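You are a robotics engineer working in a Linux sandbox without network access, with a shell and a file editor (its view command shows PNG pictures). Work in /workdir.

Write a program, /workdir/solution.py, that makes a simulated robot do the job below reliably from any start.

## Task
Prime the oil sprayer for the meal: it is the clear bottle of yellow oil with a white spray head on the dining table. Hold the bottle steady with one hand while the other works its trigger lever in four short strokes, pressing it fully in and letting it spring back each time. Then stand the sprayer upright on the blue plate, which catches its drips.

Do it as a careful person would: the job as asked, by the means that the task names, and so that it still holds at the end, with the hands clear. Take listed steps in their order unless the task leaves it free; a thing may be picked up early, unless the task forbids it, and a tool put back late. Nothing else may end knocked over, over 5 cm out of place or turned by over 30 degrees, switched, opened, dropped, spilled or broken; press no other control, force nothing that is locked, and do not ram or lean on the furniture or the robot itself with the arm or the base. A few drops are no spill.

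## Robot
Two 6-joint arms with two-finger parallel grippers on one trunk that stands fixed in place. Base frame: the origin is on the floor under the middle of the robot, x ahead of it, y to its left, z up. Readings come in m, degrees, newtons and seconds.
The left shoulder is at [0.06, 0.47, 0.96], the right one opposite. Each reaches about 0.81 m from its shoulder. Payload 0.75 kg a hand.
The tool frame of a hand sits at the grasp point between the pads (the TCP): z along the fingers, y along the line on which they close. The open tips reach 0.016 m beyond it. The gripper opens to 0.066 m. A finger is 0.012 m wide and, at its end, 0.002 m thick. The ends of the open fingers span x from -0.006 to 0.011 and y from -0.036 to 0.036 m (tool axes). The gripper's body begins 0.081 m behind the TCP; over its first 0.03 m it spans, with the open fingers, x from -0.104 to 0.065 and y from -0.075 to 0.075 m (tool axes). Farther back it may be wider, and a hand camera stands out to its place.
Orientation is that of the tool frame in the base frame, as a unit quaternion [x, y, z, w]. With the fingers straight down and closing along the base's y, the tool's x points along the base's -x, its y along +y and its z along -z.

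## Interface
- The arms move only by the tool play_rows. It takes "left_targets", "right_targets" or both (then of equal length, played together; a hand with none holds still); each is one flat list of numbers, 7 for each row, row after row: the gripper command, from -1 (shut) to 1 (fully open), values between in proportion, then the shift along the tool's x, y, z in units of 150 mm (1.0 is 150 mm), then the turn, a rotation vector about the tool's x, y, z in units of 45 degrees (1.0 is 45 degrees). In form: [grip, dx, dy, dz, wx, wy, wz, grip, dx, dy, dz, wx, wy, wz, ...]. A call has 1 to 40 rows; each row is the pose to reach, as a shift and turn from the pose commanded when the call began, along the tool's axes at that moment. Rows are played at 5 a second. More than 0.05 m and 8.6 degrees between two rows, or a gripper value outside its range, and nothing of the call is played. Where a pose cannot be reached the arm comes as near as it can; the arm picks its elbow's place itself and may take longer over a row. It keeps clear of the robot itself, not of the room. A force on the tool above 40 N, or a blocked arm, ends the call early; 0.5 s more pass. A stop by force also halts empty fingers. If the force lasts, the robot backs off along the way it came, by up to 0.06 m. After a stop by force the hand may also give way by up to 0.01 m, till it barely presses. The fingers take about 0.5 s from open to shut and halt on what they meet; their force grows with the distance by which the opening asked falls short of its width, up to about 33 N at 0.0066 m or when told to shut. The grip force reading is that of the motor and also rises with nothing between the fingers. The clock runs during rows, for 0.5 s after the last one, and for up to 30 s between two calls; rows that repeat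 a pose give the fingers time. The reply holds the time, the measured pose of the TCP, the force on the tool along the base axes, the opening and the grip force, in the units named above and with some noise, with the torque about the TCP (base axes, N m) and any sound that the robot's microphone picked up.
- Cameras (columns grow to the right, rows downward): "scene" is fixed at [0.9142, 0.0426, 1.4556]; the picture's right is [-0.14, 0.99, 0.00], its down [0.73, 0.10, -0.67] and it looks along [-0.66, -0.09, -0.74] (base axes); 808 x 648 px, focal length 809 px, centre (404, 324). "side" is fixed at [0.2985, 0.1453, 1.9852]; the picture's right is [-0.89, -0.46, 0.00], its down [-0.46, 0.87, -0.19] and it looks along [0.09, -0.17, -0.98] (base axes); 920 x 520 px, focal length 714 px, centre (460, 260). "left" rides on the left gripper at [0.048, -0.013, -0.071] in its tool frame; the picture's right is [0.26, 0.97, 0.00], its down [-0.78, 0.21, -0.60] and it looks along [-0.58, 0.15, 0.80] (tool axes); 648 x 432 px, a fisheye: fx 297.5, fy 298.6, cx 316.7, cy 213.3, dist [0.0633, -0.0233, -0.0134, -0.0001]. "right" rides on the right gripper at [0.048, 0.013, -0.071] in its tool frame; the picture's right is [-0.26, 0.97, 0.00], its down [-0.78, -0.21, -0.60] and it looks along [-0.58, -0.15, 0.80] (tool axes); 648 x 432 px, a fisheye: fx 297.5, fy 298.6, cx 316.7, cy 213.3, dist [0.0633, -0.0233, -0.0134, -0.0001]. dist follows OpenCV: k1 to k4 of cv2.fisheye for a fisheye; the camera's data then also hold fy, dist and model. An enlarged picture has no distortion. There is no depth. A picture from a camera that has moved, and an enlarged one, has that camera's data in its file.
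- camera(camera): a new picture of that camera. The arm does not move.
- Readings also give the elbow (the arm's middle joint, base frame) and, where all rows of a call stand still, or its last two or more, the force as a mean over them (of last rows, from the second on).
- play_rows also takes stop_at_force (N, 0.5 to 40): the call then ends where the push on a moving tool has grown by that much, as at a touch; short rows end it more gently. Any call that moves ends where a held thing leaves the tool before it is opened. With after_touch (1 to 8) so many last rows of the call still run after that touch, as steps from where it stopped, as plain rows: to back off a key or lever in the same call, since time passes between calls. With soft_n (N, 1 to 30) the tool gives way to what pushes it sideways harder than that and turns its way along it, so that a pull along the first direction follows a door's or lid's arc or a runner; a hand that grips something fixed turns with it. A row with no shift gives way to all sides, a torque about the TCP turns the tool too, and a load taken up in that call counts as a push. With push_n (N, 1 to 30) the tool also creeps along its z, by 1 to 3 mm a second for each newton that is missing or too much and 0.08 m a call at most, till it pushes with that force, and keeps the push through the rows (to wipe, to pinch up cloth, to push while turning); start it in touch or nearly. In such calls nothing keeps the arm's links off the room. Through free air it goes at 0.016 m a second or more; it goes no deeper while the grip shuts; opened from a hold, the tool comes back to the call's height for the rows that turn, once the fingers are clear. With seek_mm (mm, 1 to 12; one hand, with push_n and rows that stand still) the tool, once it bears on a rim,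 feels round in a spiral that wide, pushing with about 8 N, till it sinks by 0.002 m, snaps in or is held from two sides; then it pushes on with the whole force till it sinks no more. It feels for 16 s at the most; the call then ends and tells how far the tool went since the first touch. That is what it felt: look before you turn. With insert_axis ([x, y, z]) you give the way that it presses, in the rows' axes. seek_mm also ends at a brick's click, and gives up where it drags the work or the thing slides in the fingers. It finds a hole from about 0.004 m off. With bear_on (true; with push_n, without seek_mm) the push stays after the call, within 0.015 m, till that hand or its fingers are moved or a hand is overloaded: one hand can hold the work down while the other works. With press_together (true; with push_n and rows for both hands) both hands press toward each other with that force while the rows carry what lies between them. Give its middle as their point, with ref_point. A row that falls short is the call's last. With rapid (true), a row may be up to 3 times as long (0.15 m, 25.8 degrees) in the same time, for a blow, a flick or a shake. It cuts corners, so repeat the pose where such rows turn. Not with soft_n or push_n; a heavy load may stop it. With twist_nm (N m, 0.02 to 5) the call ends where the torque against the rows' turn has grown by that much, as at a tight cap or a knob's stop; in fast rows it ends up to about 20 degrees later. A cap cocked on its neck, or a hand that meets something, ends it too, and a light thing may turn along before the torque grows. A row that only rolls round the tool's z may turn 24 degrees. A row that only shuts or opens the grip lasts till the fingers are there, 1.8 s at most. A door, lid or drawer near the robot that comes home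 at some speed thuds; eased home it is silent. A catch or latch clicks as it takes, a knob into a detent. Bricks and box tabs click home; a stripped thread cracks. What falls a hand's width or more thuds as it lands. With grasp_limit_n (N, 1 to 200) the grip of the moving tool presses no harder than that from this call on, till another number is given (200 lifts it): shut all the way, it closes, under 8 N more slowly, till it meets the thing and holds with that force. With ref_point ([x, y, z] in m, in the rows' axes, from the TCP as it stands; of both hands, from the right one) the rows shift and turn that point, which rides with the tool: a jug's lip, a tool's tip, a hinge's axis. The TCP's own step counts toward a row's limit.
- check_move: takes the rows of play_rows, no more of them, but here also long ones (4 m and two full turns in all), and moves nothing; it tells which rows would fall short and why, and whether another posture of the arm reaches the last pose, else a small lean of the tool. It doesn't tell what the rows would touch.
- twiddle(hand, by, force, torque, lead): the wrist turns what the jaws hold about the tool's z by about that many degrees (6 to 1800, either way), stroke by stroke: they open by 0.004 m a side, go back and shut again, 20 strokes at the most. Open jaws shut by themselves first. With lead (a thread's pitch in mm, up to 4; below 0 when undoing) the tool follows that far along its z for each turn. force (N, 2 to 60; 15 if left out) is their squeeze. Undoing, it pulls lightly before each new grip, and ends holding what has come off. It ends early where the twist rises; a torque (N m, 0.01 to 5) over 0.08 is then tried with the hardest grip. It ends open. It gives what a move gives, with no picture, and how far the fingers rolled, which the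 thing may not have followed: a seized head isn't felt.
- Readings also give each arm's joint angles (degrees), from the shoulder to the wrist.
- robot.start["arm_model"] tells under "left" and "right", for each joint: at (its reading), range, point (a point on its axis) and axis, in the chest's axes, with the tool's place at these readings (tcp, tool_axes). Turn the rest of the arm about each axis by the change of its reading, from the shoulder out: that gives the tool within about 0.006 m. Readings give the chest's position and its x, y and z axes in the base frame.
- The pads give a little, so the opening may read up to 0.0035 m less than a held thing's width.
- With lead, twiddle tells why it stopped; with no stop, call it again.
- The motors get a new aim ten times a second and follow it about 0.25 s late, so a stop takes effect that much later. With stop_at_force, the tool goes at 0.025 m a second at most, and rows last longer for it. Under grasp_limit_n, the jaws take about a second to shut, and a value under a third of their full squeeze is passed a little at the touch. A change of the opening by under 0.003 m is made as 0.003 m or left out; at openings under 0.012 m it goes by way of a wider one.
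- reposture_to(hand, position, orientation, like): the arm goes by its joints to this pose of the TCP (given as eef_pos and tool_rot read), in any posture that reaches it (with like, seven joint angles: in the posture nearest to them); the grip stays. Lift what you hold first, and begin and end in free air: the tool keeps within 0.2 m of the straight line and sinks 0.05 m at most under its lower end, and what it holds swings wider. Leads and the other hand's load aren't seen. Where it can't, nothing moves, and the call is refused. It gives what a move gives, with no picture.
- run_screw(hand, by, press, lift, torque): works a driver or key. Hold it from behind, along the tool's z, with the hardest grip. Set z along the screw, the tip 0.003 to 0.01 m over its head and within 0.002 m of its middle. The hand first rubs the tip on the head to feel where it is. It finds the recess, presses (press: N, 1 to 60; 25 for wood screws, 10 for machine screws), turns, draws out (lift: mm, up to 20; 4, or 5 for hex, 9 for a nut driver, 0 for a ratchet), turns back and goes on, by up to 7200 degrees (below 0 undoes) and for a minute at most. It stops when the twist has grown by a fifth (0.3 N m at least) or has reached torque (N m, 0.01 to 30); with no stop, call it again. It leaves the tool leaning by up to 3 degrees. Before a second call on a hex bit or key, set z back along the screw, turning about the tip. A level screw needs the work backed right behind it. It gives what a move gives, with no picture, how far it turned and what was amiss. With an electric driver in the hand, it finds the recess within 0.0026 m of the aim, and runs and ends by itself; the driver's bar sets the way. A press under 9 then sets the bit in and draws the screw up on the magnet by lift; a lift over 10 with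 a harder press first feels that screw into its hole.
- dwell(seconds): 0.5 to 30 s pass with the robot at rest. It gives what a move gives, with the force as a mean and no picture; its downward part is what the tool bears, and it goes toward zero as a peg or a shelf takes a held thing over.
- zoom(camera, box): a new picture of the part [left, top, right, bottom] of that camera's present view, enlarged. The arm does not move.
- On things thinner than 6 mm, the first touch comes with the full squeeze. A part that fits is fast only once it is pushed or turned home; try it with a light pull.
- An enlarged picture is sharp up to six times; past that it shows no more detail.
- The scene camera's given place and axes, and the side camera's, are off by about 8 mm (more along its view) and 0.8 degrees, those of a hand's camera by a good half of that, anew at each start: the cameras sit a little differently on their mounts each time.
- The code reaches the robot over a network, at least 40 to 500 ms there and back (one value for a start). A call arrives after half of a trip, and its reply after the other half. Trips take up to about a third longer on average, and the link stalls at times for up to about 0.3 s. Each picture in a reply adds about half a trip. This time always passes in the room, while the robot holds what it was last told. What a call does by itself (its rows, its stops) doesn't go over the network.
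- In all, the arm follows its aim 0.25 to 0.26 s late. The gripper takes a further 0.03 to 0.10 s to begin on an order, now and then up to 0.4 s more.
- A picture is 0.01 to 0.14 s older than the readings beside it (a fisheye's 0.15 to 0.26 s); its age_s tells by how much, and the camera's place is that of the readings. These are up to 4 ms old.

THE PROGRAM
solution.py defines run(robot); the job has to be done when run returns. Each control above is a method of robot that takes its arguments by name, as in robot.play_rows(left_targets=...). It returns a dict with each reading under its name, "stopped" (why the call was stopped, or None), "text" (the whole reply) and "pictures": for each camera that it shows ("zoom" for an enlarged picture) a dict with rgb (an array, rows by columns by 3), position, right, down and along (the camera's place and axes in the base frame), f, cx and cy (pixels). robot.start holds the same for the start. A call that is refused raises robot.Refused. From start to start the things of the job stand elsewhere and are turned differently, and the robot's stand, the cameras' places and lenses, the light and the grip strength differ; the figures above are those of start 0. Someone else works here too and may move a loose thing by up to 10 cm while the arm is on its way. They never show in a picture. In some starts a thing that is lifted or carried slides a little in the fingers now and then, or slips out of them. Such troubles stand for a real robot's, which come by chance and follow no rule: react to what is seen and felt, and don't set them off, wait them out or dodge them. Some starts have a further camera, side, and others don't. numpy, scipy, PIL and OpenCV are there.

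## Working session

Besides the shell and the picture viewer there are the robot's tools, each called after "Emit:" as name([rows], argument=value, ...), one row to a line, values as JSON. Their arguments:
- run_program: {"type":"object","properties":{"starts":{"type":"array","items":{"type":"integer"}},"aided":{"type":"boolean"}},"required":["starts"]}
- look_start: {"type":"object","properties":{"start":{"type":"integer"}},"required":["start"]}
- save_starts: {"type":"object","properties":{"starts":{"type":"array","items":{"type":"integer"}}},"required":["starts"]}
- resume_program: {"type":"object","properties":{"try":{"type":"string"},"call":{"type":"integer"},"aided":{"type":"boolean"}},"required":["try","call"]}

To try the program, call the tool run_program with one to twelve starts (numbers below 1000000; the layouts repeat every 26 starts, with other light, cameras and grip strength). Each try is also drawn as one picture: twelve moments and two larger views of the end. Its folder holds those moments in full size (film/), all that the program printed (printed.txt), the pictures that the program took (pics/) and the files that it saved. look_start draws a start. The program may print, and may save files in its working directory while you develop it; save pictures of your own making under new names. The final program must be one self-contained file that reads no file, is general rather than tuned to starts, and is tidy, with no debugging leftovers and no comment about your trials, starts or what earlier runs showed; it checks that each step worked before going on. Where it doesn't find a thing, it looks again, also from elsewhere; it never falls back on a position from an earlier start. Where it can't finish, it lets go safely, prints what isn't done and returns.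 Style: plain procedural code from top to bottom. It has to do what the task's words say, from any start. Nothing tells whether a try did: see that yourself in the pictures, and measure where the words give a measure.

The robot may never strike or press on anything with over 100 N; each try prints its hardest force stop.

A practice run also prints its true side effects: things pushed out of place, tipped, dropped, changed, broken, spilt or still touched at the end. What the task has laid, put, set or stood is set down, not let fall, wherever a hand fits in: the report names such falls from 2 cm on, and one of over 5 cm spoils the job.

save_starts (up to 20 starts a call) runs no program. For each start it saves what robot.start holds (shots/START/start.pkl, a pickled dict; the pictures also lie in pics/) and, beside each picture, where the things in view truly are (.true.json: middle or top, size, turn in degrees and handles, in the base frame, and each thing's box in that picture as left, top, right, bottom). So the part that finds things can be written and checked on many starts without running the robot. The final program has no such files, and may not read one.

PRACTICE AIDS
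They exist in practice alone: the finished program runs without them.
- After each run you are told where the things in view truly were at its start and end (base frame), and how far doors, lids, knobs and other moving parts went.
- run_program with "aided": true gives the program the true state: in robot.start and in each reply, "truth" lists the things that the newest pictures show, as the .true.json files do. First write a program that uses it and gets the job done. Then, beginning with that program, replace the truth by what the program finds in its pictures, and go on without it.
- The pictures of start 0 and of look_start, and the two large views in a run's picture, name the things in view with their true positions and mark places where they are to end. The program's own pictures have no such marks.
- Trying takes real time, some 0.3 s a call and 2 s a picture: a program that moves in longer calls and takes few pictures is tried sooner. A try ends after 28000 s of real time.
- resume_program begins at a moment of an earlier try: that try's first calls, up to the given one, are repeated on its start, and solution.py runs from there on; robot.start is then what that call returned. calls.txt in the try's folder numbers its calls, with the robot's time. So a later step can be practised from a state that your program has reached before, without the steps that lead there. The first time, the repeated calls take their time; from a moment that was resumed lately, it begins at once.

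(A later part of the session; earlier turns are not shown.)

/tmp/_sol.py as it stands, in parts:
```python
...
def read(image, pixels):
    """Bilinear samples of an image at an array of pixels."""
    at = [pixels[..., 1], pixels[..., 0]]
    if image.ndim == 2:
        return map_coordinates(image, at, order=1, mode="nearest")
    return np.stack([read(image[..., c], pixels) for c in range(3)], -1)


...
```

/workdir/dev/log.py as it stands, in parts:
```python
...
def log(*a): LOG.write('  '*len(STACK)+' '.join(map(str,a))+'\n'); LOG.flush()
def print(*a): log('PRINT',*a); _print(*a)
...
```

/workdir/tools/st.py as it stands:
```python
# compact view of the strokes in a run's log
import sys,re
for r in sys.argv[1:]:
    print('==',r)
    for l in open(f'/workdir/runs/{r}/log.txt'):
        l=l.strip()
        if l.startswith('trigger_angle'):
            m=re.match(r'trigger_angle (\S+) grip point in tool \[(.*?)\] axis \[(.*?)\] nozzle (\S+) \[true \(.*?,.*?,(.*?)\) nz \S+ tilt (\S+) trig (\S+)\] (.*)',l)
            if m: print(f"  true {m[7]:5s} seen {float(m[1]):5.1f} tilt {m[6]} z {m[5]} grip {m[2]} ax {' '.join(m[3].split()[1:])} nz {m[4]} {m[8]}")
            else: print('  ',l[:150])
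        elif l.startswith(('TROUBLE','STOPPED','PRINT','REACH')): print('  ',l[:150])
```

View /tmp/a.png

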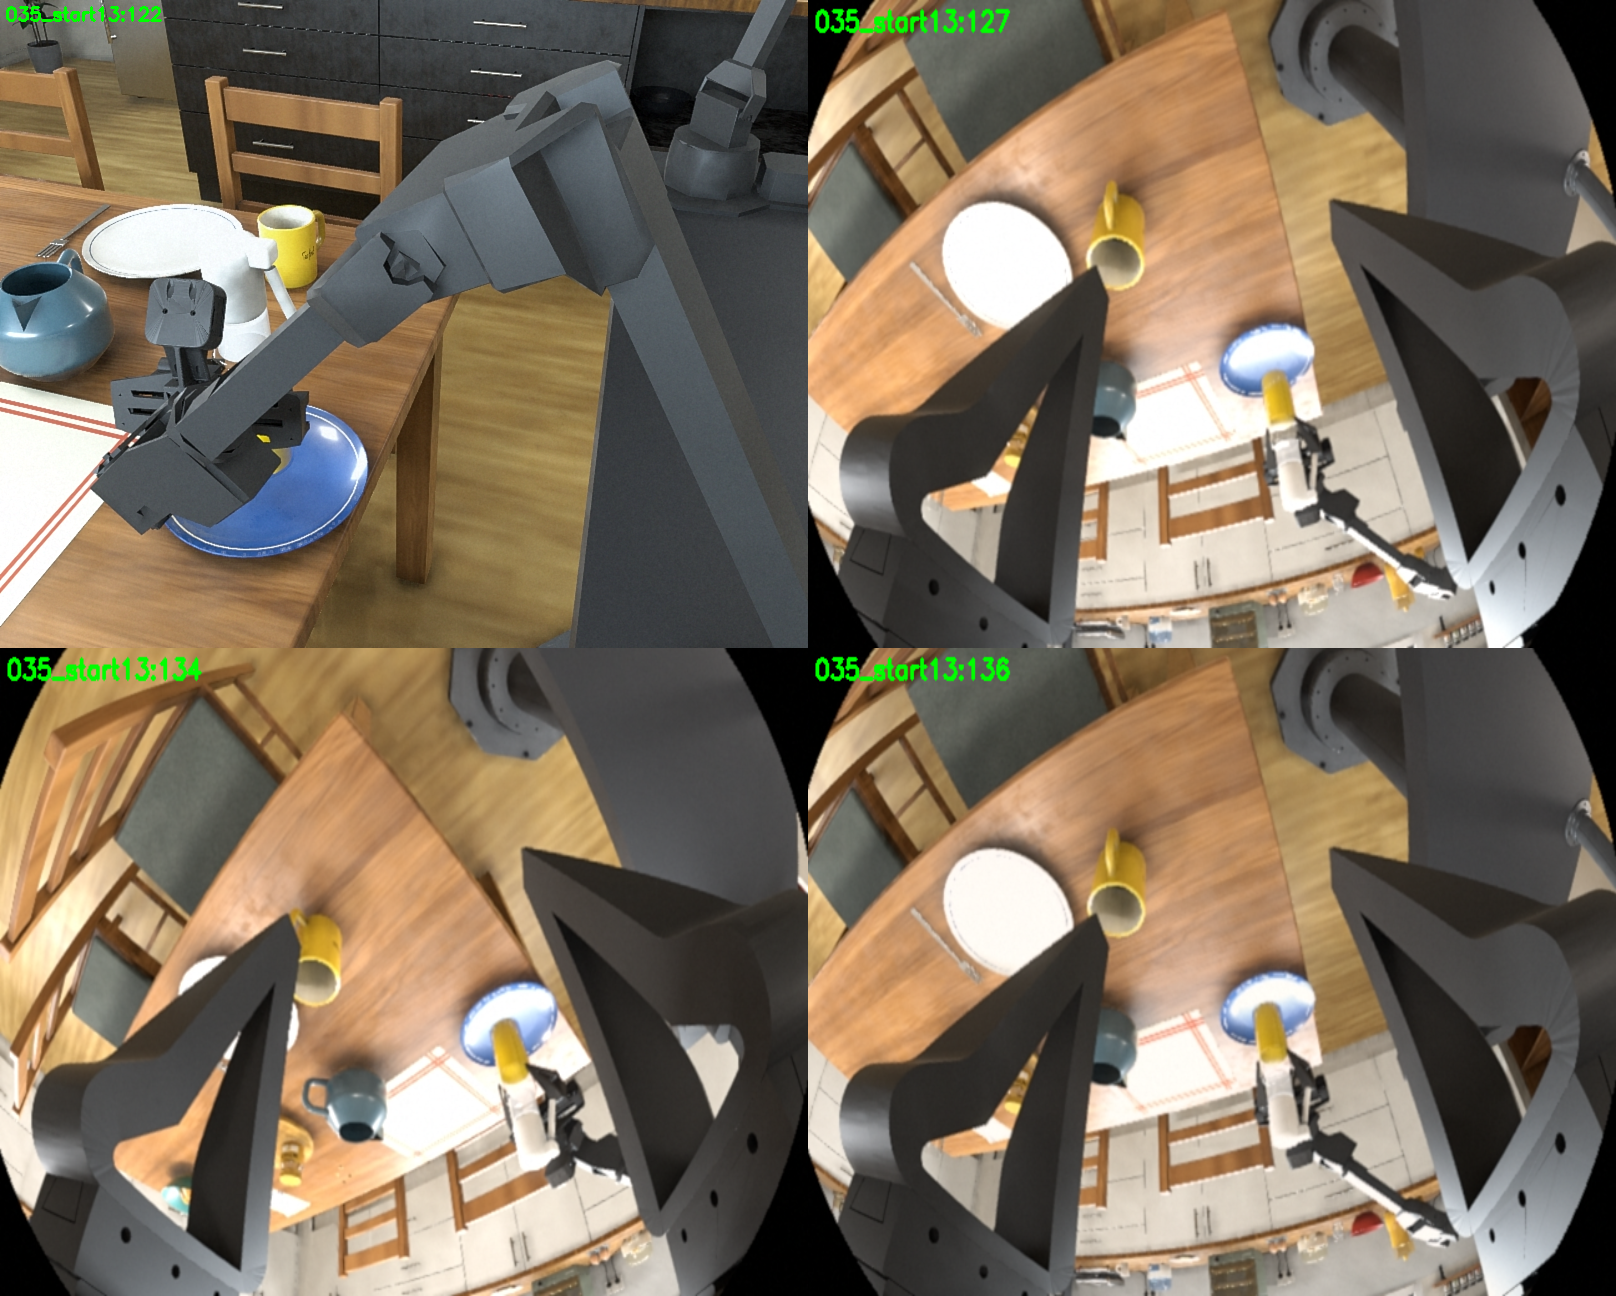

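```bash
cd /workdir; cat tools/common.py | head -80; cat > tools/t_bring.py <<'E'
# after each carry: where the bottle truly is relative to the goal (in plate frame), and what the survey made of it
import re,sys,glob,numpy as np
np.set_printoptions(suppress=True)
fl=lambda s:np.array([float(x) for x in s.replace(',',' ').split()])
for r in sorted(glob.glob('/workdir/runs/03[1-9]_*')+glob.glob('/workdir/runs/028*')):
    L=open(r+'/log.txt').read().split('\n'); plate=None; tp=None; goal=None; fixed=False; sc=[]
    for l in L:
        l=l.strip()
        if l.startswith('>carry'): goal=fl(re.search(r'\[(.*?)\]',l)[1])
        if l.startswith('>survey'): seen=[]; sc=[]
        if l.startswith('search_sprayer'): 
            try: seen.append('None' not in l)
            except NameError: pass
        if l.startswith('search_plate'):
            m=re.search(r'\] (\S+) true \[(.*?)\]',l)
            if m: tp=fl(m[2]); sc.append(float(m[1]))
        if l.startswith('<survey'):
            t=re.search(r'true \((.*?)\)',l)
            if 'None' in l[:14]:
                if goal is not None: print(r[-12:],'None'); goal=None
                continue
            foot=fl(re.search(r'foot \[(.*?)\]',l)[1]); pl=fl(re.search(r'plate \[(.*?)\]',l)[1]); t=fl(t[1])
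            if goal is None or t[2]<0.765: plate=pl; goal=None; continue
            true_rel=(t-tp)[:2]; want=(goal-plate)[:2]; est=(foot-pl)[:2]
            print(r[-12:],'S' if seen[0] else 'h',len(seen),'want',np.round(want*1e3),'dead-reckoning err',np.round(np.linalg.norm(true_rel-want)*1e3),'survey err',np.round(np.linalg.norm(est-true_rel)*1e3),sc)
            goal=None
E
python3 tools/t_bring.py
```

```text
import pickle,json,numpy as np,cv2,glob,os
def load_start(i):
    s=pickle.load(open(f'/workdir/shots/{i}/start.pkl','rb')); t={}
    for c in s['pictures']:
        for th in json.load(open(f'/workdir/shots/{i}/pics/000_{c}.true.json'))['things']: t[th['name']]=th
    return s,t
def load_pic(path):
    p=json.load(open(path[:-4]+'.json')); p={k:(np.array(v) if isinstance(v,list) else v) for k,v in p.items()}
    p['rgb']=cv2.imread(path)[:,:,::-1].copy(); return p
def proj(p,X):
    d=np.asarray(X,float)-p['position']; x,y,z=d@p['right'],d@p['down'],d@p['along']
    if p.get('model')=='fisheye':
        r=np.hypot(x,y)+1e-12; t=np.arctan2(r,z); k=p['dist']; td=t*(1+k[0]*t**2+k[1]*t**4+k[2]*t**6+k[3]*t**8)
        return np.stack([p['cx']+p['f']*td*x/r,p['cy']+p['fy']*td*y/r],-1)
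    z=np.maximum(z,1e-3)
    return np.stack([p['cx']+p['f']*x/z,p['cy']+p.get('fy',p['f'])*y/z],-1)
def montage(ims,cols,path):
    h,w=ims[0].shape[:2]; ims=[cv2.resize(i,(w,h)) if i.shape[:2]!=(h,w) else i for i in ims]
    while len(ims)%cols: ims.append(np.zeros_like(ims[0]))
    cv2.imwrite(path,np.vstack([np.hstack(ims[r:r+cols]) for r in range(0,len(ims),cols)]))
def wire(im,pic,O,taz,R=np.eye(3),col=(0,0,255),s=1):
    a=np.radians(taz); n=np.array([np.cos(a),np.sin(a),0]); m=np.array([-n[1],n[0],0]); th=np.linspace(0,2*np.pi,60)
    def dr(P): cv2.polylines(im,[np.round(((proj(pic,O+P@R.T)+0.5)*s-0.5)*8).astype(np.int32)],False,col,1,cv2.LINE_AA,3)
    for r,z in ((0.027,0.006),(0.027,0.095),(0.0225,0.135),(0.0235,0.172),(0.0235,0.232)): dr(np.stack([r*np.cos(th),r*np.sin(th),0*th+z],1))
    for seg in ([(0.031,0,0.22),(0.046,0,0.18),(0.051,0,0.166)],[(0,.009,.24),(.038,.009,.24),(.038,-.009,.24),(0,-.009,.24)]): dr(np.array([q[0]*n+q[1]*m+[0,0,q[2]] for q in seg]))
def load_src(*names):
    import types
    m=types.ModuleType('sol'); files=sorted(glob.glob('/workdir/src/*.py'))
    src=''.join(open(f).read() for f in files if not names or any(n in f for n in names)); open('/tmp/_sol.py','w').write(src); exec(compile(src,'/tmp/_sol.py','exec'),m.__dict__); return m
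def draw(S,view,pose,names=('oil','head','nozzle','trigger'),s=1,im=None):
    if im is None: im=cv2.resize((view['rgb'][:,:,::-1]*255).astype(np.uint8),None,fx=s,fy=s,interpolation=cv2.INTER_CUBIC)
    for n in names:
        P,_=S.placed_outline(view,pose,n)
        if len(P):
            for uv,ok in zip(S.project(view,P),S.in_sight(view,P)): cv2.circle(im,tuple(np.round(((uv+0.5)*s-0.5)*8).astype(int).tolist()),8,(0,0,255) if ok else (255,0,0),-1,cv2.LINE_AA,3)
    return im
def true_foot(t):
    o=t['oil sprayer']; a=np.radians(o['yaw']); return np.array([o['centre'][0]+0.004*np.cos(a),o['centre'][1]+0.004*np.sin(a),o['foot_top_z'][0]]),(o['yaw']+360)%360-180
def collected():
    out={}
    for f in sorted(glob.glob('/workdir/runs/00[89]_start*/data.pkl')):
        d=pickle.load(open(f,'rb'))
        if len(d)>5: out[int(f.split('start')[1].split('/')[0])]={(e['tag'],e['cam']):e for e in d}
    return dict(sorted(out.items()))
def views_of(S,d):
    """calibrated views for one collected start"""
    gains={c:S.colour_gains(d['start',c]['pic']['rgb']) for c in('left','right','scene')}; mounts={}; V={}
    def pose(e,h): r=e['readings']; return np.array(r[h+'_eef_pos']),S.Rotation.from_quat(r[h+'_tool_rot']).as_matrix(),r[h+'_opening']
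    for h in('left','right'): mounts[h]=S.calibrate_mount(S.make_view(d['start',h]['pic'],gains[h]),*pose(d['start',h],h))
    for (tag,c),e in d.items():
        v=S.make_view(e['pic'],gains[c]); V[tag,c]=v if c=='scene' else S.mounted(v,mounts[c],*pose(e,c))
    return V
def view_of(S,e):
    v=S.make_view(pic_of(e),e['gains'][e['cam']]); h=e['cam']
    if h=='scene': return v
    return S.mounted(v,e['mounts'][h],*pose_e(S,e,h),e['readings'][h+'_opening'])
def pose_e(S,e,h): r=e['readings']; return np.array(r[h+'_eef_pos']),S.Rotation.from_quat(r[h+'_tool_rot']).as_matrix()
def run_data(path):
    D=pickle.load(open(path+'/data.pkl','rb'))
    for i,e in enumerate(D):
        if isinstance(e,dict) and 'pic' in e and 'rgb' not in e['pic']: e['file']=f'{path}/d{i:03d}.png'
    return D
def pic_of(e): return dict(e['pic'],rgb=cv2.imread(e['file'])[:,:,::-1].copy()) if 'file' in e else e['pic']
s/028_start1 S 2 want [-108. -125.] dead-reckoning err 36.0 survey err 12.0 [0.94]
s/028_start1 S 2 want [-108. -125.] dead-reckoning err 13.0 survey err 11.0 [0.93]
s/028_start1 S 2 want [ -94. -112.] dead-reckoning err 4.0 survey err 4.0 [0.94]
s/028_start1 S 2 want [0. 0.] dead-reckoning err 11.0 survey err 3.0 [0.68]
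s/028_start1 S 2 want [0. 0.] dead-reckoning err 5.0 survey err 8.0 [0.68]
s/028_start1 S 2 want [2. 0.] dead-reckoning err 5.0 survey err 8.0 [0.73]
/028_start12 S 4 want [  79. -221.] dead-reckoning err 28.0 survey err 12.0 [0.36, 0.36, 0.33, 0.69]
/028_start12 S 4 want [  79. -221.] dead-reckoning err 16.0 survey err 13.0 [0.33, 0.33, 0.22, 0.73]
/028_start12 S 4 want [  53. -156.] dead-reckoning err 35.0 survey err 3.0 [0.46, 0.46, 0.46, 0.6]
/028_start12 S 4 want [  47. -140.] dead-reckoning err 15.0 survey err 4.0 [0.45, 0.45, 0.45, 0.67]
/028_start12 h 2 want [0. 0.] dead-reckoning err 25.0 survey err 7.0 [0.68]
/028_start12 S 2 want [0. 0.] dead-reckoning err 17.0 survey err 16.0 [0.7]
/028_start12 S 2 want [0. 0.] dead-reckoning err 17.0 survey err 18.0 [0.69]
/028_start16 S 2 want [-145.  -79.] dead-reckoning err 33.0 survey err 10.0 [0.94]
/028_start16 S 2 want [-145.  -79.] dead-reckoning err 7.0 survey err 6.0 [0.95]
/028_start16 h 2 want [-156.  -65.] dead-reckoning err 30.0 survey err 15.0 [0.63]
/028_start16 h 4 want [-156.  -65.] dead-reckoning err 16.0 survey err 14.0 [0.51, 0.51, 0.65]
/028_start16 S 2 want [0. 0.] dead-reckoning err 3.0 survey err 1.0 [0.84]
/028_start16 S 2 want [0. 0.] dead-reckoning err 3.0 survey err 4.0 [0.85]
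/028_start19 S 2 want [-138.  -91.] dead-reckoning err 4.0 survey err 6.0 [0.97]
/028_start19 S 2 want [-138.  -91.] dead-reckoning err 6.0 survey err 7.0 [0.96]
/028_start19 S 2 want [0. 0.] dead-reckoning err 8.0 survey err 5.0 [0.69]
/028_start20 S 2 want [-141.  -85.] dead-reckoning err 4.0 survey err 6.0 [0.98]
/028_start20 S 2 want [-141.  -85.] dead-reckoning err 3.0 survey err 4.0 [0.98]
/028_start20 S 2 want [0. 0.] dead-reckoning err 1.0 survey err 4.0 [0.87]
/028_start23 S 2 want [-118. -115.] dead-reckoning err 4.0 survey err 2.0 [0.97]
/028_start23 S 2 want [-139. -137.] dead-reckoning err 11.0 survey err 4.0 [0.98]
/028_start23 S 2 want [-118. -116.] dead-reckoning err 5.0 survey err 1.0 [0.96]
/028_start23 S 2 want [0. 0.] dead-reckoning err 3.0 survey err 4.0 [0.74]
/028_start23 S 2 want [2. 2.] dead-reckoning err 2.0 survey err 1.0 [0.73]
/031_start11 S 2 want [   0. -225.] dead-reckoning err 6.0 survey err 0.0 [0.97]
/031_start11 S 2 want [-12. -16.] dead-reckoning err 3.0 survey err 1.0 [0.87]
/031_start15 S 2 want [ -21. -254.] dead-reckoning err 14.0 survey err 10.0 [0.98]
/031_start15 S 2 want [ -25. -175.] dead-reckoning err 12.0 survey err 8.0 [0.98]
/031_start15 S 2 want [ -13. -164.] dead-reckoning err 0.0 survey err 1.0 [0.98]
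/031_start15 S 2 want [ -25. -175.] dead-reckoning err 2.0 survey err 3.0 [0.98]
s/031_start2 S 2 want [-14. -15.] dead-reckoning err 18.0 survey err 22.0 [0.84]
s/031_start2 S 2 want [ 25. 175.] dead-reckoning err 9.0 survey err 11.0 [0.96]
s/031_start2 S 2 want [0. 0.] dead-reckoning err 5.0 survey err 11.0 [0.84]
s/031_start2 S 2 want [0. 0.] dead-reckoning err 10.0 survey err 11.0 [0.84]
/031_start21 S 4 want [ 100. -125.] dead-reckoning err 9.0 survey err 21.0 [0.32, 0.31, 0.31, 0.83]
/031_start21 S 2 want [ 100. -125.] dead-reckoning err 5.0 survey err 4.0 [0.5]
/031_start21 S 2 want [ 100. -125.] dead-reckoning err 5.0 survey err 4.0 [0.5]
/031_start21 h 4 want [-14. -14.] dead-reckoning err 5.0 survey err 10.0 [0.75]
/031_start21 h 4 want [0. 0.] dead-reckoning err 11.0 survey err 9.0 [0.74]
/031_start22 S 2 want [   0. -225.] dead-reckoning err 12.0 survey err 9.0 [0.95]
/031_start22 S 2 want [  18. -164.] dead-reckoning err 8.0 survey err 2.0 [0.8]
/031_start22 S 2 want [  18. -164.] dead-reckoning err 6.0 survey err 4.0 [0.76]
/031_start22 S 2 want [0. 2.] dead-reckoning err 4.0 survey err 4.0 [0.82]
s/031_start5 S 2 want [ -25. -250.] dead-reckoning err 11.0 survey err 8.0 [0.95]
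s/031_start5 S 2 want [ -50. -225.] dead-reckoning err 13.0 survey err 7.0 [0.95]
s/031_start5 S 2 want [0. 0.] dead-reckoning err 4.0 survey err 3.0 [0.86]
/032_start11 S 2 want [   0. -225.] dead-reckoning err 4.0 survey err 2.0 [0.97]
/032_start11 S 2 want [-12. -16.] dead-reckoning err 0.0 survey err 2.0 [0.87]
/032_start11 S 2 want [0. 0.] dead-reckoning err 7.0 survey err 3.0 [0.85]
/032_start14 h 4 want [-13. -15.] dead-reckoning err 3.0 survey err 8.0 [0.7]
/032_start14 h 2 want [0. 0.] dead-reckoning err 8.0 survey err 9.0 [0.69]
/032_start15 S 2 want [ -21. -254.] dead-reckoning err 13.0 survey err 8.0 [0.98]
/032_start15 S 2 want [ -13. -164.] dead-reckoning err 13.0 survey err 8.0 [0.98]
/032_start15 S 2 want [ -50. -175.] dead-reckoning err 2.0 survey err 4.0 [0.98]
/032_start15 S 2 want [ -50. -175.] dead-reckoning err 1.0 survey err 1.0 [0.98]
/032_start15 S 2 want [ -50. -175.] dead-reckoning err 2.0 survey err 1.0 [0.98]
/032_start15 S 2 want [ -50. -175.] dead-reckoning err 1.0 survey err 1.0 [0.98]
/032_start15 S 2 want [ -50. -175.] dead-reckoning err 1.0 survey err 1.0 [0.98]
/032_start15 S 2 want [ -50. -175.] dead-reckoning err 3.0 survey err 1.0 [0.98]
/032_start15 S 2 want [ -50. -175.] dead-reckoning err 1.0 survey err 0.0 [0.98]
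/032_start15 S 2 want [ -50. -175.] dead-reckoning err 1.0 survey err 1.0 [0.98]
/032_start15 S 2 want [ -50. -175.] dead-reckoning err 1.0 survey err 0.0 [0.98]
/032_start15 S 2 want [ -50. -175.] dead-reckoning err 2.0 survey err 1.0 [0.98]
/032_start15 S 2 want [ -25. -175.] dead-reckoning err 0.0 survey err 2.0 [0.98]
/032_start15 S 2 want [ -50. -175.] dead-reckoning err 2.0 survey err 2.0 [0.98]
/032_start15 S 2 want [ -50. -175.] dead-reckoning err 1.0 survey err 1.0 [0.98]
/032_start15 S 2 want [ -50. -175.] dead-reckoning err 3.0 survey err 3.0 [0.98]
/032_start15 S 2 want [ -50. -175.] dead-reckoning err 0.0 survey err 1.0 [0.98]
/032_start15 S 2 want [ -50. -175.] dead-reckoning err 1.0 survey err 0.0 [0.98]
/032_start15 S 2 want [ -50. -175.] dead-reckoning err 2.0 survey err 1.0 [0.98]
/032_start15 S 2 want [ -50. -175.] dead-reckoning err 1.0 survey err 1.0 [0.98]
/032_start15 S 2 want [ -25. -175.] dead-reckoning err 1.0 survey err 1.0 [0.98]
/032_start15 S 2 want [ -25. -175.] dead-reckoning err 4.0 survey err 1.0 [0.98]
/032_start15 S 2 want [ -50. -175.] dead-reckoning err 2.0 survey err 1.0 [0.98]
/032_start15 S 2 want [ -50. -175.] dead-reckoning err 1.0 survey err 1.0 [0.98]
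/032_start15 S 2 want [ -50. -175.] dead-reckoning err 2.0 survey err 2.0 [0.98]
/032_start15 S 2 want [ -50. -175.] dead-reckoning err 2.0 survey err 2.0 [0.98]
/032_start15 S 2 want [ -50. -175.] dead-reckoning err 6.0 survey err 3.0 [0.98]
/032_start15 S 2 want [ -25. -175.] dead-reckoning err 3.0 survey err 1.0 [0.98]
/032_start15 S 2 want [ -50. -175.] dead-reckoning err 2.0 survey err 0.0 [0.98]
/032_start17 S 4 want [   3. -230.] dead-reckoning err 19.0 survey err 34.0 [0.14, 0.14, 0.14, 0.93]
/032_start17 S 4 want [   3. -230.] dead-reckoning err 28.0 survey err 32.0 [0.11, 0.11, 0.12, 0.93]
/032_start17 h 4 want [   2. -165.] dead-reckoning err 4.0 survey err 4.0 [0.9]
/032_start17 h 4 want [ -25. -175.] dead-reckoning err 5.0 survey err 4.0 [0.94]
/032_start17 h 2 want [0. 0.] dead-reckoning err 0.0 survey err 15.0 [0.74]
s/032_start7 S 2 want [ -25. -250.] dead-reckoning err 6.0 survey err 5.0 [0.93]
s/032_start7 S 2 want [ -25. -175.] dead-reckoning err 11.0 survey err 6.0 [0.92]
s/032_start7 S 2 want [ -50. -175.] dead-reckoning err 4.0 survey err 6.0 [0.92]
s/032_start7 S 2 want [0. 0.] dead-reckoning err 8.0 survey err 13.0 [0.82]
s/032_start9 S 2 want [ -11. -165.] dead-reckoning err 11.0 survey err 11.0 [0.84]
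s/032_start9 S 2 want [0. 0.] dead-reckoning err 1.0 survey err 9.0 [0.79]
s/032_start9 S 2 want [0. 0.] dead-reckoning err 19.0 survey err 16.0 [0.77]
s/032_start9 S 2 want [0. 0.] dead-reckoning err 18.0 survey err 20.0 [0.77]
/034_start11 S 2 want [   0. -225.] dead-reckoning err 3.0 survey err 1.0 [0.97]
/034_start11 S 2 want [-12. -16.] dead-reckoning err 3.0 survey err 2.0 [0.87]
/034_start11 S 2 want [0. 0.] dead-reckoning err 21.0 survey err 4.0 [0.82]
/034_start11 S 2 want [0. 0.] dead-reckoning err 7.0 survey err 3.0 [0.85]
/034_start15 S 2 want [ -21. -254.] dead-reckoning err 14.0 survey err 10.0 [0.98]
/034_start15 S 2 want [ -25. -175.] dead-reckoning err 11.0 survey err 8.0 [0.98]
/034_start15 S 2 want [0. 0.] dead-reckoning err 5.0 survey err 10.0 [0.83]
/034_start17 S 4 want [   1. -230.] dead-reckoning err 21.0 survey err 31.0 [0.14, 0.14, 0.14, 0.92]
/034_start17 S 4 want [   1. -230.] dead-reckoning err 30.0 survey err 28.0 [0.18, 0.13, 0.14, 0.92]
/034_start17 h 4 want [   2. -165.] dead-reckoning err 2.0 survey err 7.0 [0.93]
/034_start17 h 2 want [0. 0.] dead-reckoning err 1.0 survey err 12.0 [0.76]
s/034_start7 S 2 want [ -25. -250.] dead-reckoning err 7.0 survey err 6.0 [0.93]
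s/034_start7 S 2 want [ -25. -175.] dead-reckoning err 9.0 survey err 6.0 [0.92]
s/034_start7 S 2 want [0. 0.] dead-reckoning err 8.0 survey err 14.0 [0.82]
s/035_start0 S 2 want [ -25. -175.] dead-reckoning err 8.0 survey err 4.0 [0.94]
s/035_start0 S 2 want [ -25. -175.] dead-reckoning err 3.0 survey err 3.0 [0.94]
s/035_start0 S 2 want [0. 0.] dead-reckoning err 4.0 survey err 2.0 [0.79]
s/035_start1 S 2 want [-150. -150.] dead-reckoning err 36.0 survey err 16.0 [0.96]
s/035_start1 S 2 want [-150. -150.] dead-reckoning err 18.0 survey err 16.0 [0.95]
s/035_start1 S 2 want [-125. -100.] dead-reckoning err 12.0 survey err 3.0 [0.93]
s/035_start1 S 2 want [-15.  13.] dead-reckoning err 2.0 survey err 6.0 [0.77]
s/035_start1 S 2 want [0. 0.] dead-reckoning err 3.0 survey err 4.0 [0.72]
s/035_start1 S 2 want [-15.  13.] dead-reckoning err 6.0 survey err 9.0 [0.77]
s/035_start1 S 2 want [2. 2.] dead-reckoning err 5.0 survey err 9.0 [0.73]
s/035_start1 S 2 want [ 5. -1.] dead-reckoning err 8.0 survey err 7.0 [0.81]
s/035_start1 S 2 want [-15.  13.] dead-reckoning err 13.0 survey err 7.0 [0.76]
s/035_start1 S 2 want [2. 0.] dead-reckoning err 6.0 survey err 6.0 [0.72]
/035_start10 h 4 want [  25. -175.] dead-reckoning err 7.0 survey err 8.0 [0.95]
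/035_start10 h 4 want [0. 0.] dead-reckoning err 18.0 survey err 3.0 [0.77]
/035_start10 h 4 want [0. 0.] dead-reckoning err 4.0 survey err 4.0 [0.83]
/035_start12 S 2 want [-13. -15.] dead-reckoning err 28.0 survey err 24.0 [0.68]
/035_start13 S 2 want [   0. -250.] dead-reckoning err 15.0 survey err 15.0 [0.79]
/035_start13 None
/035_start13 None
/035_start13 None
/035_start13 h 6 want [0. 0.] dead-reckoning err 10.0 survey err 33.0 [0.26, 0.48]
/035_start13 None
/035_start13 h 6 want [0. 0.] dead-reckoning err 10.0 survey err 43.0 [0.28, 0.52]
/035_start13 h 6 want [0. 0.] dead-reckoning err 46.0 survey err 43.0 [0.3, 0.49]
/035_start13 h 6 want [0. 0.] dead-reckoning err 10.0 survey err 45.0 [0.19, 0.51]
/035_start13 h 6 want [0. 0.] dead-reckoning err 44.0 survey err 39.0 [0.31, 0.31, 0.48]
/035_start13 S 2 want [0. 0.] dead-reckoning err 12.0 survey err 13.0 [0.66]
s/035_start2 S 2 want [-14. -15.] dead-reckoning err 13.0 survey err 22.0 [0.84]
s/035_start2 S 2 want [0. 0.] dead-reckoning err 21.0 survey err 15.0 [0.84]
s/035_start3 S 2 want [ -25. -175.] dead-reckoning err 11.0 survey err 6.0 [0.98]
s/035_start3 S 2 want [-2.  2.] dead-reckoning err 8.0 survey err 8.0 [0.87]
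s/035_start4 h 4 want [ -25. -175.] dead-reckoning err 16.0 survey err 13.0 [0.91]
s/035_start4 h 4 want [ -25. -175.] dead-reckoning err 10.0 survey err 8.0 [0.86]
s/035_start4 h 2 want [0. 0.] dead-reckoning err 16.0 survey err 13.0 [0.7]
s/035_start5 S 2 want [ -25. -250.] dead-reckoning err 12.0 survey err 5.0 [0.95]
s/035_start5 S 2 want [ -25. -175.] dead-reckoning err 11.0 survey err 5.0 [0.95]
s/035_start5 S 2 want [0. 0.] dead-reckoning err 4.0 survey err 6.0 [0.72]
s/035_start6 S 2 want [ -25. -175.] dead-reckoning err 5.0 survey err 8.0 [0.88]
s/035_start6 S 2 want [0. 0.] dead-reckoning err 2.0 survey err 6.0 [0.77]
s/035_start8 S 2 want [ -25. -175.] dead-reckoning err 11.0 survey err 7.0 [0.96]
s/035_start8 S 2 want [ -25. -175.] dead-reckoning err 13.0 survey err 7.0 [0.96]
s/035_start8 S 2 want [0. 0.] dead-reckoning err 7.0 survey err 1.0 [0.83]
s/035_start9 S 2 want [ -11. -165.] dead-reckoning err 11.0 survey err 16.0 [0.86]
s/035_start9 S 2 want [ -11. -165.] dead-reckoning err 13.0 survey err 11.0 [0.86]
s/035_start9 None
```

```bash
cd /workdir; python3 tools/st.py 035_start0 035_start1 035_start13 035_start12 | cut -c1-170
```

```text
== 035_start0
  true -0.0  seen  -1.9 tilt 1 z 0.784 grip  0.8  0.1 -1.8 ax -0.3 -15.5 nz 83.0 [16] push 8.0 F [4.0, 3.0] o0.0568
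  true 9.2   seen   7.4 tilt 1 z 0.785 grip  0.8  0.1 -1.8 ax -0.4 -15.6 nz 83.6 [17] push 8.0 F [31.0, 12.0] o0.0568
  true 10.8  seen   9.8 tilt 1 z 0.785 grip  0.9  0.1 -2.  ax -0.6 -16.4 nz 84.4 [18] push 11.0 F [7.0, 11.0] o0.0568
  true 13.8  seen  13.8 tilt 1 z 0.786 grip  0.9  0.  -2.1 ax -0.7 -16.4 nz 85.0 [19] push 14.4 F [17.0, 20.0] o0.0568
  true 18.2  seen  18.3 tilt 2 z 0.785 grip  0.7 -0.1 -2.3 ax -1.3 -16.4 nz 84.5 [20] push 17.1 F [13.0, 23.0] o0.0568
  true 19.7  seen  20.0 tilt 2 z 0.785 grip  0.5 -0.2 -2.6 ax -1.9 -16.3 nz 85.2 [21] push 19.1 F [17.0, 16.0] o0.0568
   STOPPED play_rows stopped in row 4 (left hand): the force on the tool passed its limit at 40 N (the readings are from after the stop); the commanded p
  true 2.2   seen   1.0 tilt 4 z 0.783 grip  0.2 -0.3 -2.9 ax -2.8 -16.9 nz 85.8 [22] push 21.1 F [4.0, 6.0] o0.057
  true -0.0  seen  -2.1 tilt 2 z 0.783 grip  0.1 -0.2 -2.7 ax -2.7 -17. nz 85.2 [23] push 19.1 F [18.0, 10.0] o0.057
  true 20.0  seen  20.4 tilt 3 z 0.783 grip  0.1 -0.3 -2.9 ax -3. -17. nz 86.0 [24] push 19.1 F [31.0, 29.0] o0.0571
  true -0.0  seen  -1.5 tilt 2 z 0.780 grip -0.1 -0.3 -3.1 ax -3.4 -17.7 nz 86.5 [25] push 19.1 F [3.0, 8.0] o0.057
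   STOPPED play_rows stopped in row 4 (left hand): the force on the tool passed its limit at 40 N (the readings are from after the stop); the commanded p
  true 4.1   seen   3.7 tilt 4 z 0.780 grip  0.1 -0.4 -3.3 ax -3.4 -17.9 nz 87.2 [26] push 19.1 F [5.0, 5.0] o0.057
   PRINT Starting again: the trigger does not go fully in
   STOPPED play_rows stopped in row 11 (right hand): the force on the tool passed its limit at 40 N (the readings are from after the stop); the commanded
  true -0.0  seen   1.1 tilt 1 z 0.789 grip -0.9  0.1 -0.3 ax -0.1 -15.7 nz 83.6 [45] push 8.0 F [20.0, 6.0] o0.0576
  true 8.1   seen   7.2 tilt 1 z 0.791 grip -1.  -0.  -0.4 ax -0.1 -15.8 nz 83.5 [46] push 8.0 F [9.0, 18.0] o0.0576
  true 9.0   seen   7.9 tilt 1 z 0.791 grip -1.  -0.1 -0.5 ax -0.1 -16. nz 82.3 [47] push 11.1 F [26.0, 21.0] o0.0576
  true 13.6  seen  13.2 tilt 1 z 0.791 grip -1.3 -0.2 -0.6 ax -0.8 -15.9 nz 83.3 [48] push 15.1 F [33.0, 25.0] o0.0576
  true 17.1  seen  16.9 tilt 3 z 0.792 grip -1.9 -0.5 -1.3 ax -2.5 -15.8 nz 84.4 [49] push 18.2 F [21.0, 16.0] o0.0576
  true 18.4  seen  18.5 tilt 3 z 0.792 grip -2.  -0.5 -1.4 ax -2.8 -15.8 nz 83.9 [50] push 20.2 F [38.0, 26.0] o0.0576
  true 19.9  seen  20.1 tilt 4 z 0.792 grip -2.4 -0.6 -1.6 ax -3.7 -15.7 nz 84.6 [51] push 22.2 F [28.0, 30.0] o0.0578
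  true 20.0  seen  20.2 tilt 5 z 0.792 grip -2.8 -0.8 -1.9 ax -4.6 -15.7 nz 84.4 [52] push 24.2 F [18.0, 22.0] o0.0581
  true -0.0  seen   1.5 tilt 4 z 0.789 grip -2.9 -0.7 -1.9 ax -4.8 -15.7 nz 86.4 [53] push 22.2 F [12.0, 6.0] o0.0581
  true 20.0  seen  20.3 tilt 4 z 0.793 grip -2.9 -0.7 -2.  ax -4.8 -15.4 nz 85.1 [54] push 22.2 F [32.0, 26.0] o0.0581
  true -0.0  seen   1.4 tilt 4 z 0.791 grip -2.9 -0.7 -2.2 ax -4.9 -16.6 nz 87.3 [55] push 22.2 F [20.0, 11.0] o0.0581
   PRINT The sprayer is primed and stands on the blue plate.
== 035_start1
  true -0.0  seen   1.5 tilt 2 z 0.797 grip 3.  0.  1.2 ax 0.1 -15.5 nz 82.4 [40] push 8.0 F [5.0, 4.0] o0.0584
  true -0.0  seen   1.3 tilt 3 z 0.796 grip 3.1 0.1 1.1 ax 0.1 -15.3 nz 82.2 [41] push 8.0 F [9.0, 12.0] o0.0584
  true -0.0  seen   1.2 tilt 3 z 0.796 grip 2.9 0.  1.3 ax 0.2 -15.4 nz 81.9 [42] push 12.5 F [24.0, 11.0] o0.0584
   PRINT Starting again: the trigger does not go fully in
  true -0.0  seen   0.5 tilt 2 z 0.792 grip  1.5 -0.3  2.3 ax -0.2 -16.9 nz -96.7 [64] push 8.0 F [5.0, 5.0] o0.0584
  true 4.9   seen   5.6 tilt 3 z 0.792 grip  1.4 -0.2  2.2 ax -0.1 -16.9 nz -98.6 [65] push 8.0 F [22.0, 11.0] o0.0586
  true 6.8   seen   7.0 tilt 4 z 0.792 grip  1.1 -0.2  2.  ax 0.6 -16.9 nz -98.7 [66] push 11.5 F [24.0, 21.0] o0.0584
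  true 9.0   seen   9.3 tilt 6 z 0.791 grip 0.2 0.3 1.5 ax 2.8 -16.8 nz -99.7 [67] push 15.9 F [22.0, 34.0] o0.0588
  true 12.3  seen  12.7 tilt 8 z 0.790 grip -1.1  0.8  0.8 ax 5.7 -16.5 nz -100.6 [68] push 20.4 F [31.0, 34.0] o0.0596
  true 14.7  seen  14.7 tilt 11 z 0.790 grip -2.5  1.4  0.3 ax 8.4 -15.7 nz -101.7 [69] push 24.9 F [25.0, 25.0] o0.0607
  true 14.8  seen  14.9 tilt 11 z 0.790 grip -2.7  1.4  0.2 ax 8.8 -15.6 nz -102.0 [70] push 26.0 F [33.0, 22.0] o0.0607
   PRINT Starting again: the trigger does not go fully in
  true -0.0  seen   0.5 tilt 0 z 0.796 grip -1.9 -0.1  0.7 ax -0.1 -15.8 nz -98.0 [93] push 8.0 F [4.0, 4.0] o0.0584
  true 5.6   seen   5.6 tilt 1 z 0.796 grip -2.  -0.2  0.7 ax -0.1 -15.9 nz -98.6 [94] push 8.0 F [7.0, 12.0] o0.0584
  true 7.7   seen   8.3 tilt 2 z 0.797 grip -2.1 -0.   0.7 ax 0.2 -15.9 nz -100.1 [95] push 11.5 F [11.0, 11.0] o0.0586
  true 10.1  seen  10.3 tilt 3 z 0.796 grip -2.7  0.3  0.3 ax 1.7 -15.9 nz -100.2 [96] push 15.5 F [25.0, 28.0] o0.0586
  true 14.5  seen  14.9 tilt 6 z 0.795 grip -3.9  1.  -0.2 ax 4.1 -15.9 nz -100.8 [97] push 20.0 F [20.0, 29.0] o0.059
  true 16.9  seen  17.3 tilt 8 z 0.795 grip -4.7  1.4 -0.7 ax 5.9 -15.6 nz -101.8 [98] push 23.0 F [20.0, 19.0] o0.0596
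  true 17.6  seen  17.9 tilt 8 z 0.795 grip -5.   1.5 -0.9 ax 6.8 -15.5 nz -101.5 [99] push 25.0 F [23.0, 30.0] o0.0596
  true 18.9  seen  19.3 tilt 9 z 0.795 grip -5.2  1.6 -1.  ax 7.3 -15.4 nz -102.2 [100] push 26.0 F [28.0, 25.0] o0.0598
  true -0.0  seen   0.6 tilt 7 z 0.794 grip -5.3  1.6 -1.  ax 7.4 -15.2 nz -102.5 [101] push 25.0 F [9.0, 9.0] o0.0601
   STOPPED play_rows stopped in row 4 (right hand): the force on the tool passed its limit at 40 N (the readings are from after the stop); the commanded 
  true -0.0  seen   0.2 tilt 12 z 0.792 grip -6.7  2.4 -1.  ax 9.7 -15.5 nz -103.8 [102] push 25.0 F [6.0, 3.0] o0.0611
   PRINT Starting again: the trigger does not go fully in
  true -0.0  seen  -3.3 tilt 2 z 0.802 grip -1.7 -0.1 -0.4 ax -0.3 -15.8 nz -89.1 [145] push 8.0 F [3.0, 8.0] o0.0573
  true 6.5   seen   8.0 tilt 1 z 0.802 grip -1.7 -0.1 -0.4 ax -0.3 -15.9 nz -91.0 [146] push 8.0 F [18.0, 4.0] o0.0573
  true 7.1   seen   6.3 tilt 1 z 0.802 grip -2.2  0.1 -0.6 ax 0.8 -15.4 nz -89.2 [147] push 10.9 F [13.0, 15.0] o0.0573
  true 10.5  seen   9.8 tilt 2 z 0.802 grip -2.5  0.3 -0.8 ax 1.6 -15.2 nz -89.6 [148] push 15.3 F [23.0, 13.0] o0.0573
  true 15.1  seen  14.9 tilt 3 z 0.801 grip -3.1  0.5 -0.9 ax 2.8 -14.2 nz -89.8 [149] push 19.8 F [18.0, 34.0] o0.0578
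  true 19.3  seen  19.8 tilt 5 z 0.801 grip -3.4  0.6 -1.  ax 3.8 -13.2 nz -89.6 [150] push 22.9 F [21.0, 20.0] o0.058
  true 19.6  seen  19.7 tilt 6 z 0.801 grip -4.   0.8 -1.2 ax 4.9 -12.8 nz -89.8 [151] push 24.9 F [23.0, 31.0] o0.0584
  true -0.0  seen  -1.3 tilt 5 z 0.797 grip -4.1  0.7 -1.2 ax 4.9 -13.2 nz -90.0 [152] push 22.9 F [6.0, 11.0] o0.0584
  true 20.0  seen  20.0 tilt 7 z 0.801 grip -4.5  1.1 -1.3 ax 6. -12.5 nz -88.4 [153] push 22.9 F [27.0, 23.0] o0.059
  true -0.0  seen   0.4 tilt 5 z 0.800 grip -4.7  0.9 -1.5 ax 6.2 -13.9 nz -92.3 [154] push 22.9 F [9.0, 6.0] o0.0588
  true 20.0  seen  20.2 tilt 7 z 0.803 grip -5.   1.3 -1.5 ax 7.1 -12.9 nz -90.3 [155] push 22.9 F [28.0, 31.0] o0.0592
  true -0.0  seen   0.4 tilt 6 z 0.801 grip -5.   1.  -1.8 ax 7.2 -13.8 nz -92.5 [156] push 22.9 F [10.0, 10.0] o0.0594
   PRINT The sprayer is primed and stands on the blue plate.
== 035_start13
   STOPPED reposture_to stopped (right hand): the force on the tool passed its limit at 40 N (the readings are from after the stop); the commanded pose i
   PRINT Starting again: the right arm was stopped on its way: stopped (right hand): the force on the tool passed its limit at 40 N (the readings are fro
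   STOPPED reposture_to stopped (right hand): the force on the tool passed its limit at 40 N (the readings are from after the stop); the commanded pose i
   PRINT Starting again: the right arm was stopped on its way: stopped (right hand): the force on the tool passed its limit at 40 N (the readings are fro
  true -0.0  seen   2.1 tilt 1 z 0.793 grip -1.4 -0.2 -0.  ax -0.2 -15.3 nz -97.9 [77] push 8.0 F [5.0, 6.0] o0.0583
  true 8.4   seen   9.0 tilt 1 z 0.794 grip -1.4 -0.3 -0.1 ax -0.4 -15.3 nz -95.7 [78] push 8.0 F [14.0, 24.0] o0.0583
  true 10.5  seen  10.8 tilt 1 z 0.794 grip -1.4 -0.2 -0.1 ax -0.4 -15.3 nz -95.5 [79] push 10.6 F [10.0, 17.0] o0.0583
  true 13.6  seen  13.8 tilt 1 z 0.796 grip -1.4 -0.2 -0.1 ax -0.3 -15.3 nz -95.3 [80] push 13.6 F [21.0, 18.0] o0.0583
  true 17.4  seen  17.5 tilt 1 z 0.795 grip -1.7 -0.1 -0.1 ax 0.4 -14.9 nz -95.1 [81] push 16.1 F [18.0, 18.0] o0.0585
  true 19.8  seen  19.9 tilt 2 z 0.795 grip -2.   0.1 -0.2 ax 1.2 -14.7 nz -95.4 [82] push 18.1 F [22.0, 20.0] o0.0585
  true 20.0  seen  20.0 tilt 3 z 0.794 grip -2.6  0.5 -0.4 ax 2.5 -14.7 nz -95.7 [83] push 20.1 F [20.0, 19.0] o0.0585
  true -0.0  seen   1.2 tilt 3 z 0.793 grip -2.7  0.5 -0.8 ax 3.1 -15.8 nz -97.8 [84] push 18.1 F [9.0, 9.0] o0.0585
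  true 20.0  seen  20.0 tilt 4 z 0.795 grip -2.9  0.7 -1.  ax 3.5 -16. nz -96.4 [85] push 18.1 F [23.0, 29.0] o0.0585
  true -0.0  seen   1.1 tilt 5 z 0.794 grip -2.8  0.7 -1.4 ax 3.8 -17.3 nz -98.4 [86] push 18.1 F [10.0, 5.0] o0.0585
  true 20.0  seen  19.9 tilt 5 z 0.795 grip -2.8  0.8 -1.3 ax 3.8 -17.4 nz -96.9 [87] push 18.1 F [24.0, 25.0] o0.0585
  true -0.0  seen   1.0 tilt 6 z 0.793 grip -2.7  0.7 -1.7 ax 3.9 -18.5 nz -98.4 [88] push 18.1 F [8.0, 10.0] o0.0587
  true 20.0  seen  20.0 tilt 6 z 0.794 grip -2.7  0.8 -1.7 ax 4. -18.5 nz -96.9 [89] push 18.1 F [24.0, 28.0] o0.0587
  true -0.0  seen   1.0 tilt 7 z 0.793 grip -2.5  0.8 -2.  ax 4.1 -19.4 nz -98.6 [90] push 18.1 F [6.0, 6.0] o0.0587
   PRINT The sprayer is primed and stands on the blue plate.
== 035_start12
   PRINT Starting again: the bottle has slid in the fingers
   PRINT Starting again: the bottle has slid in the fingers
  true -0.0  seen   1.2 tilt 1 z 0.799 grip 3.2 0.1 6.  ax -0.1 -17.9 nz 79.5 [46] push 8.0 F [6.0, 3.0] o0.0585
  true 11.2  seen  11.8 tilt 1 z 0.798 grip 3.1 0.1 5.9 ax -0.2 -17.9 nz 79.6 [47] push 8.0 F [18.0, 26.0] o0.0585
  true 11.1  seen  11.7 tilt 1 z 0.798 grip 3.1 0.1 5.9 ax -0.2 -17.8 nz 79.7 [48] push 10.0 F [21.0, 11.0] o0.0585
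  true 13.3  seen  13.7 tilt 1 z 0.799 grip 2.9 0.1 6.  ax -0.2 -17.7 nz 79.5 [49] push 12.5 F [25.0, 22.0] o0.0585
  true 16.3  seen  16.1 tilt 2 z 0.800 grip 1.8 0.1 6.2 ax -0.6 -16.9 nz 79.1 [50] push 14.8 F [21.0, 23.0] o0.0585
  true 18.9  seen  18.6 tilt 2 z 0.799 grip 1.3 0.2 5.9 ax -1. -15.5 nz 78.9 [51] push 16.8 F [18.0, 21.0] o0.0585
  true 20.0  seen  19.7 tilt 3 z 0.799 grip 1.  0.1 6.  ax -1.4 -15.4 nz 78.3 [52] push 18.8 F [23.0, 32.0] o0.0585
  true 20.0  seen  19.6 tilt 4 z 0.798 grip  0.6 -0.   6.  ax -2.1 -15.2 nz 78.2 [53] push 20.8 F [27.0, 19.0] o0.0588
  true -0.0  seen   0.8 tilt 2 z 0.798 grip 1.5 0.1 6.1 ax -2.4 -18.1 nz 80.1 [54] push 18.8 F [9.0, 13.0] o0.0588
  true 20.0  seen  19.7 tilt 3 z 0.800 grip 0.4 0.  6.2 ax -2.4 -15.2 nz 78.5 [55] push 18.8 F [25.0, 32.0] o0.0588
  true -0.0  seen  -1.5 tilt 2 z 0.798 grip 0.7 0.  6.1 ax -2.5 -17.3 nz 79.1 [56] push 18.8 F [3.0, 3.0] o0.0588
  true 20.0  seen  19.4 tilt 5 z 0.799 grip 0.3 0.  6.1 ax -2.7 -13.8 nz 77.5 [57] push 18.8 F [28.0, 27.0] o0.0588
  true -0.0  seen  -2.7 tilt 2 z 0.798 grip 1.1 0.4 7.  ax -3.2 -19. nz 77.8 [58] push 18.8 F [11.0, 16.0] o0.0588
  true 20.0  seen  19.6 tilt 4 z 0.799 grip  0.4 -0.   6.1 ax -3. -14.2 nz 77.9 [59] push 18.8 F [24.0, 34.0] o0.0591
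  true -0.0  seen  -2.0 tilt 2 z 0.798 grip 1.  0.4 7.  ax -3.5 -19. nz 78.2 [60] push 18.8 F [1.0, 5.0] o0.0588
   PRINT Starting again: the bottle has slid in the fingers
   PRINT The sprayer is primed and stands on the blue plate.
```

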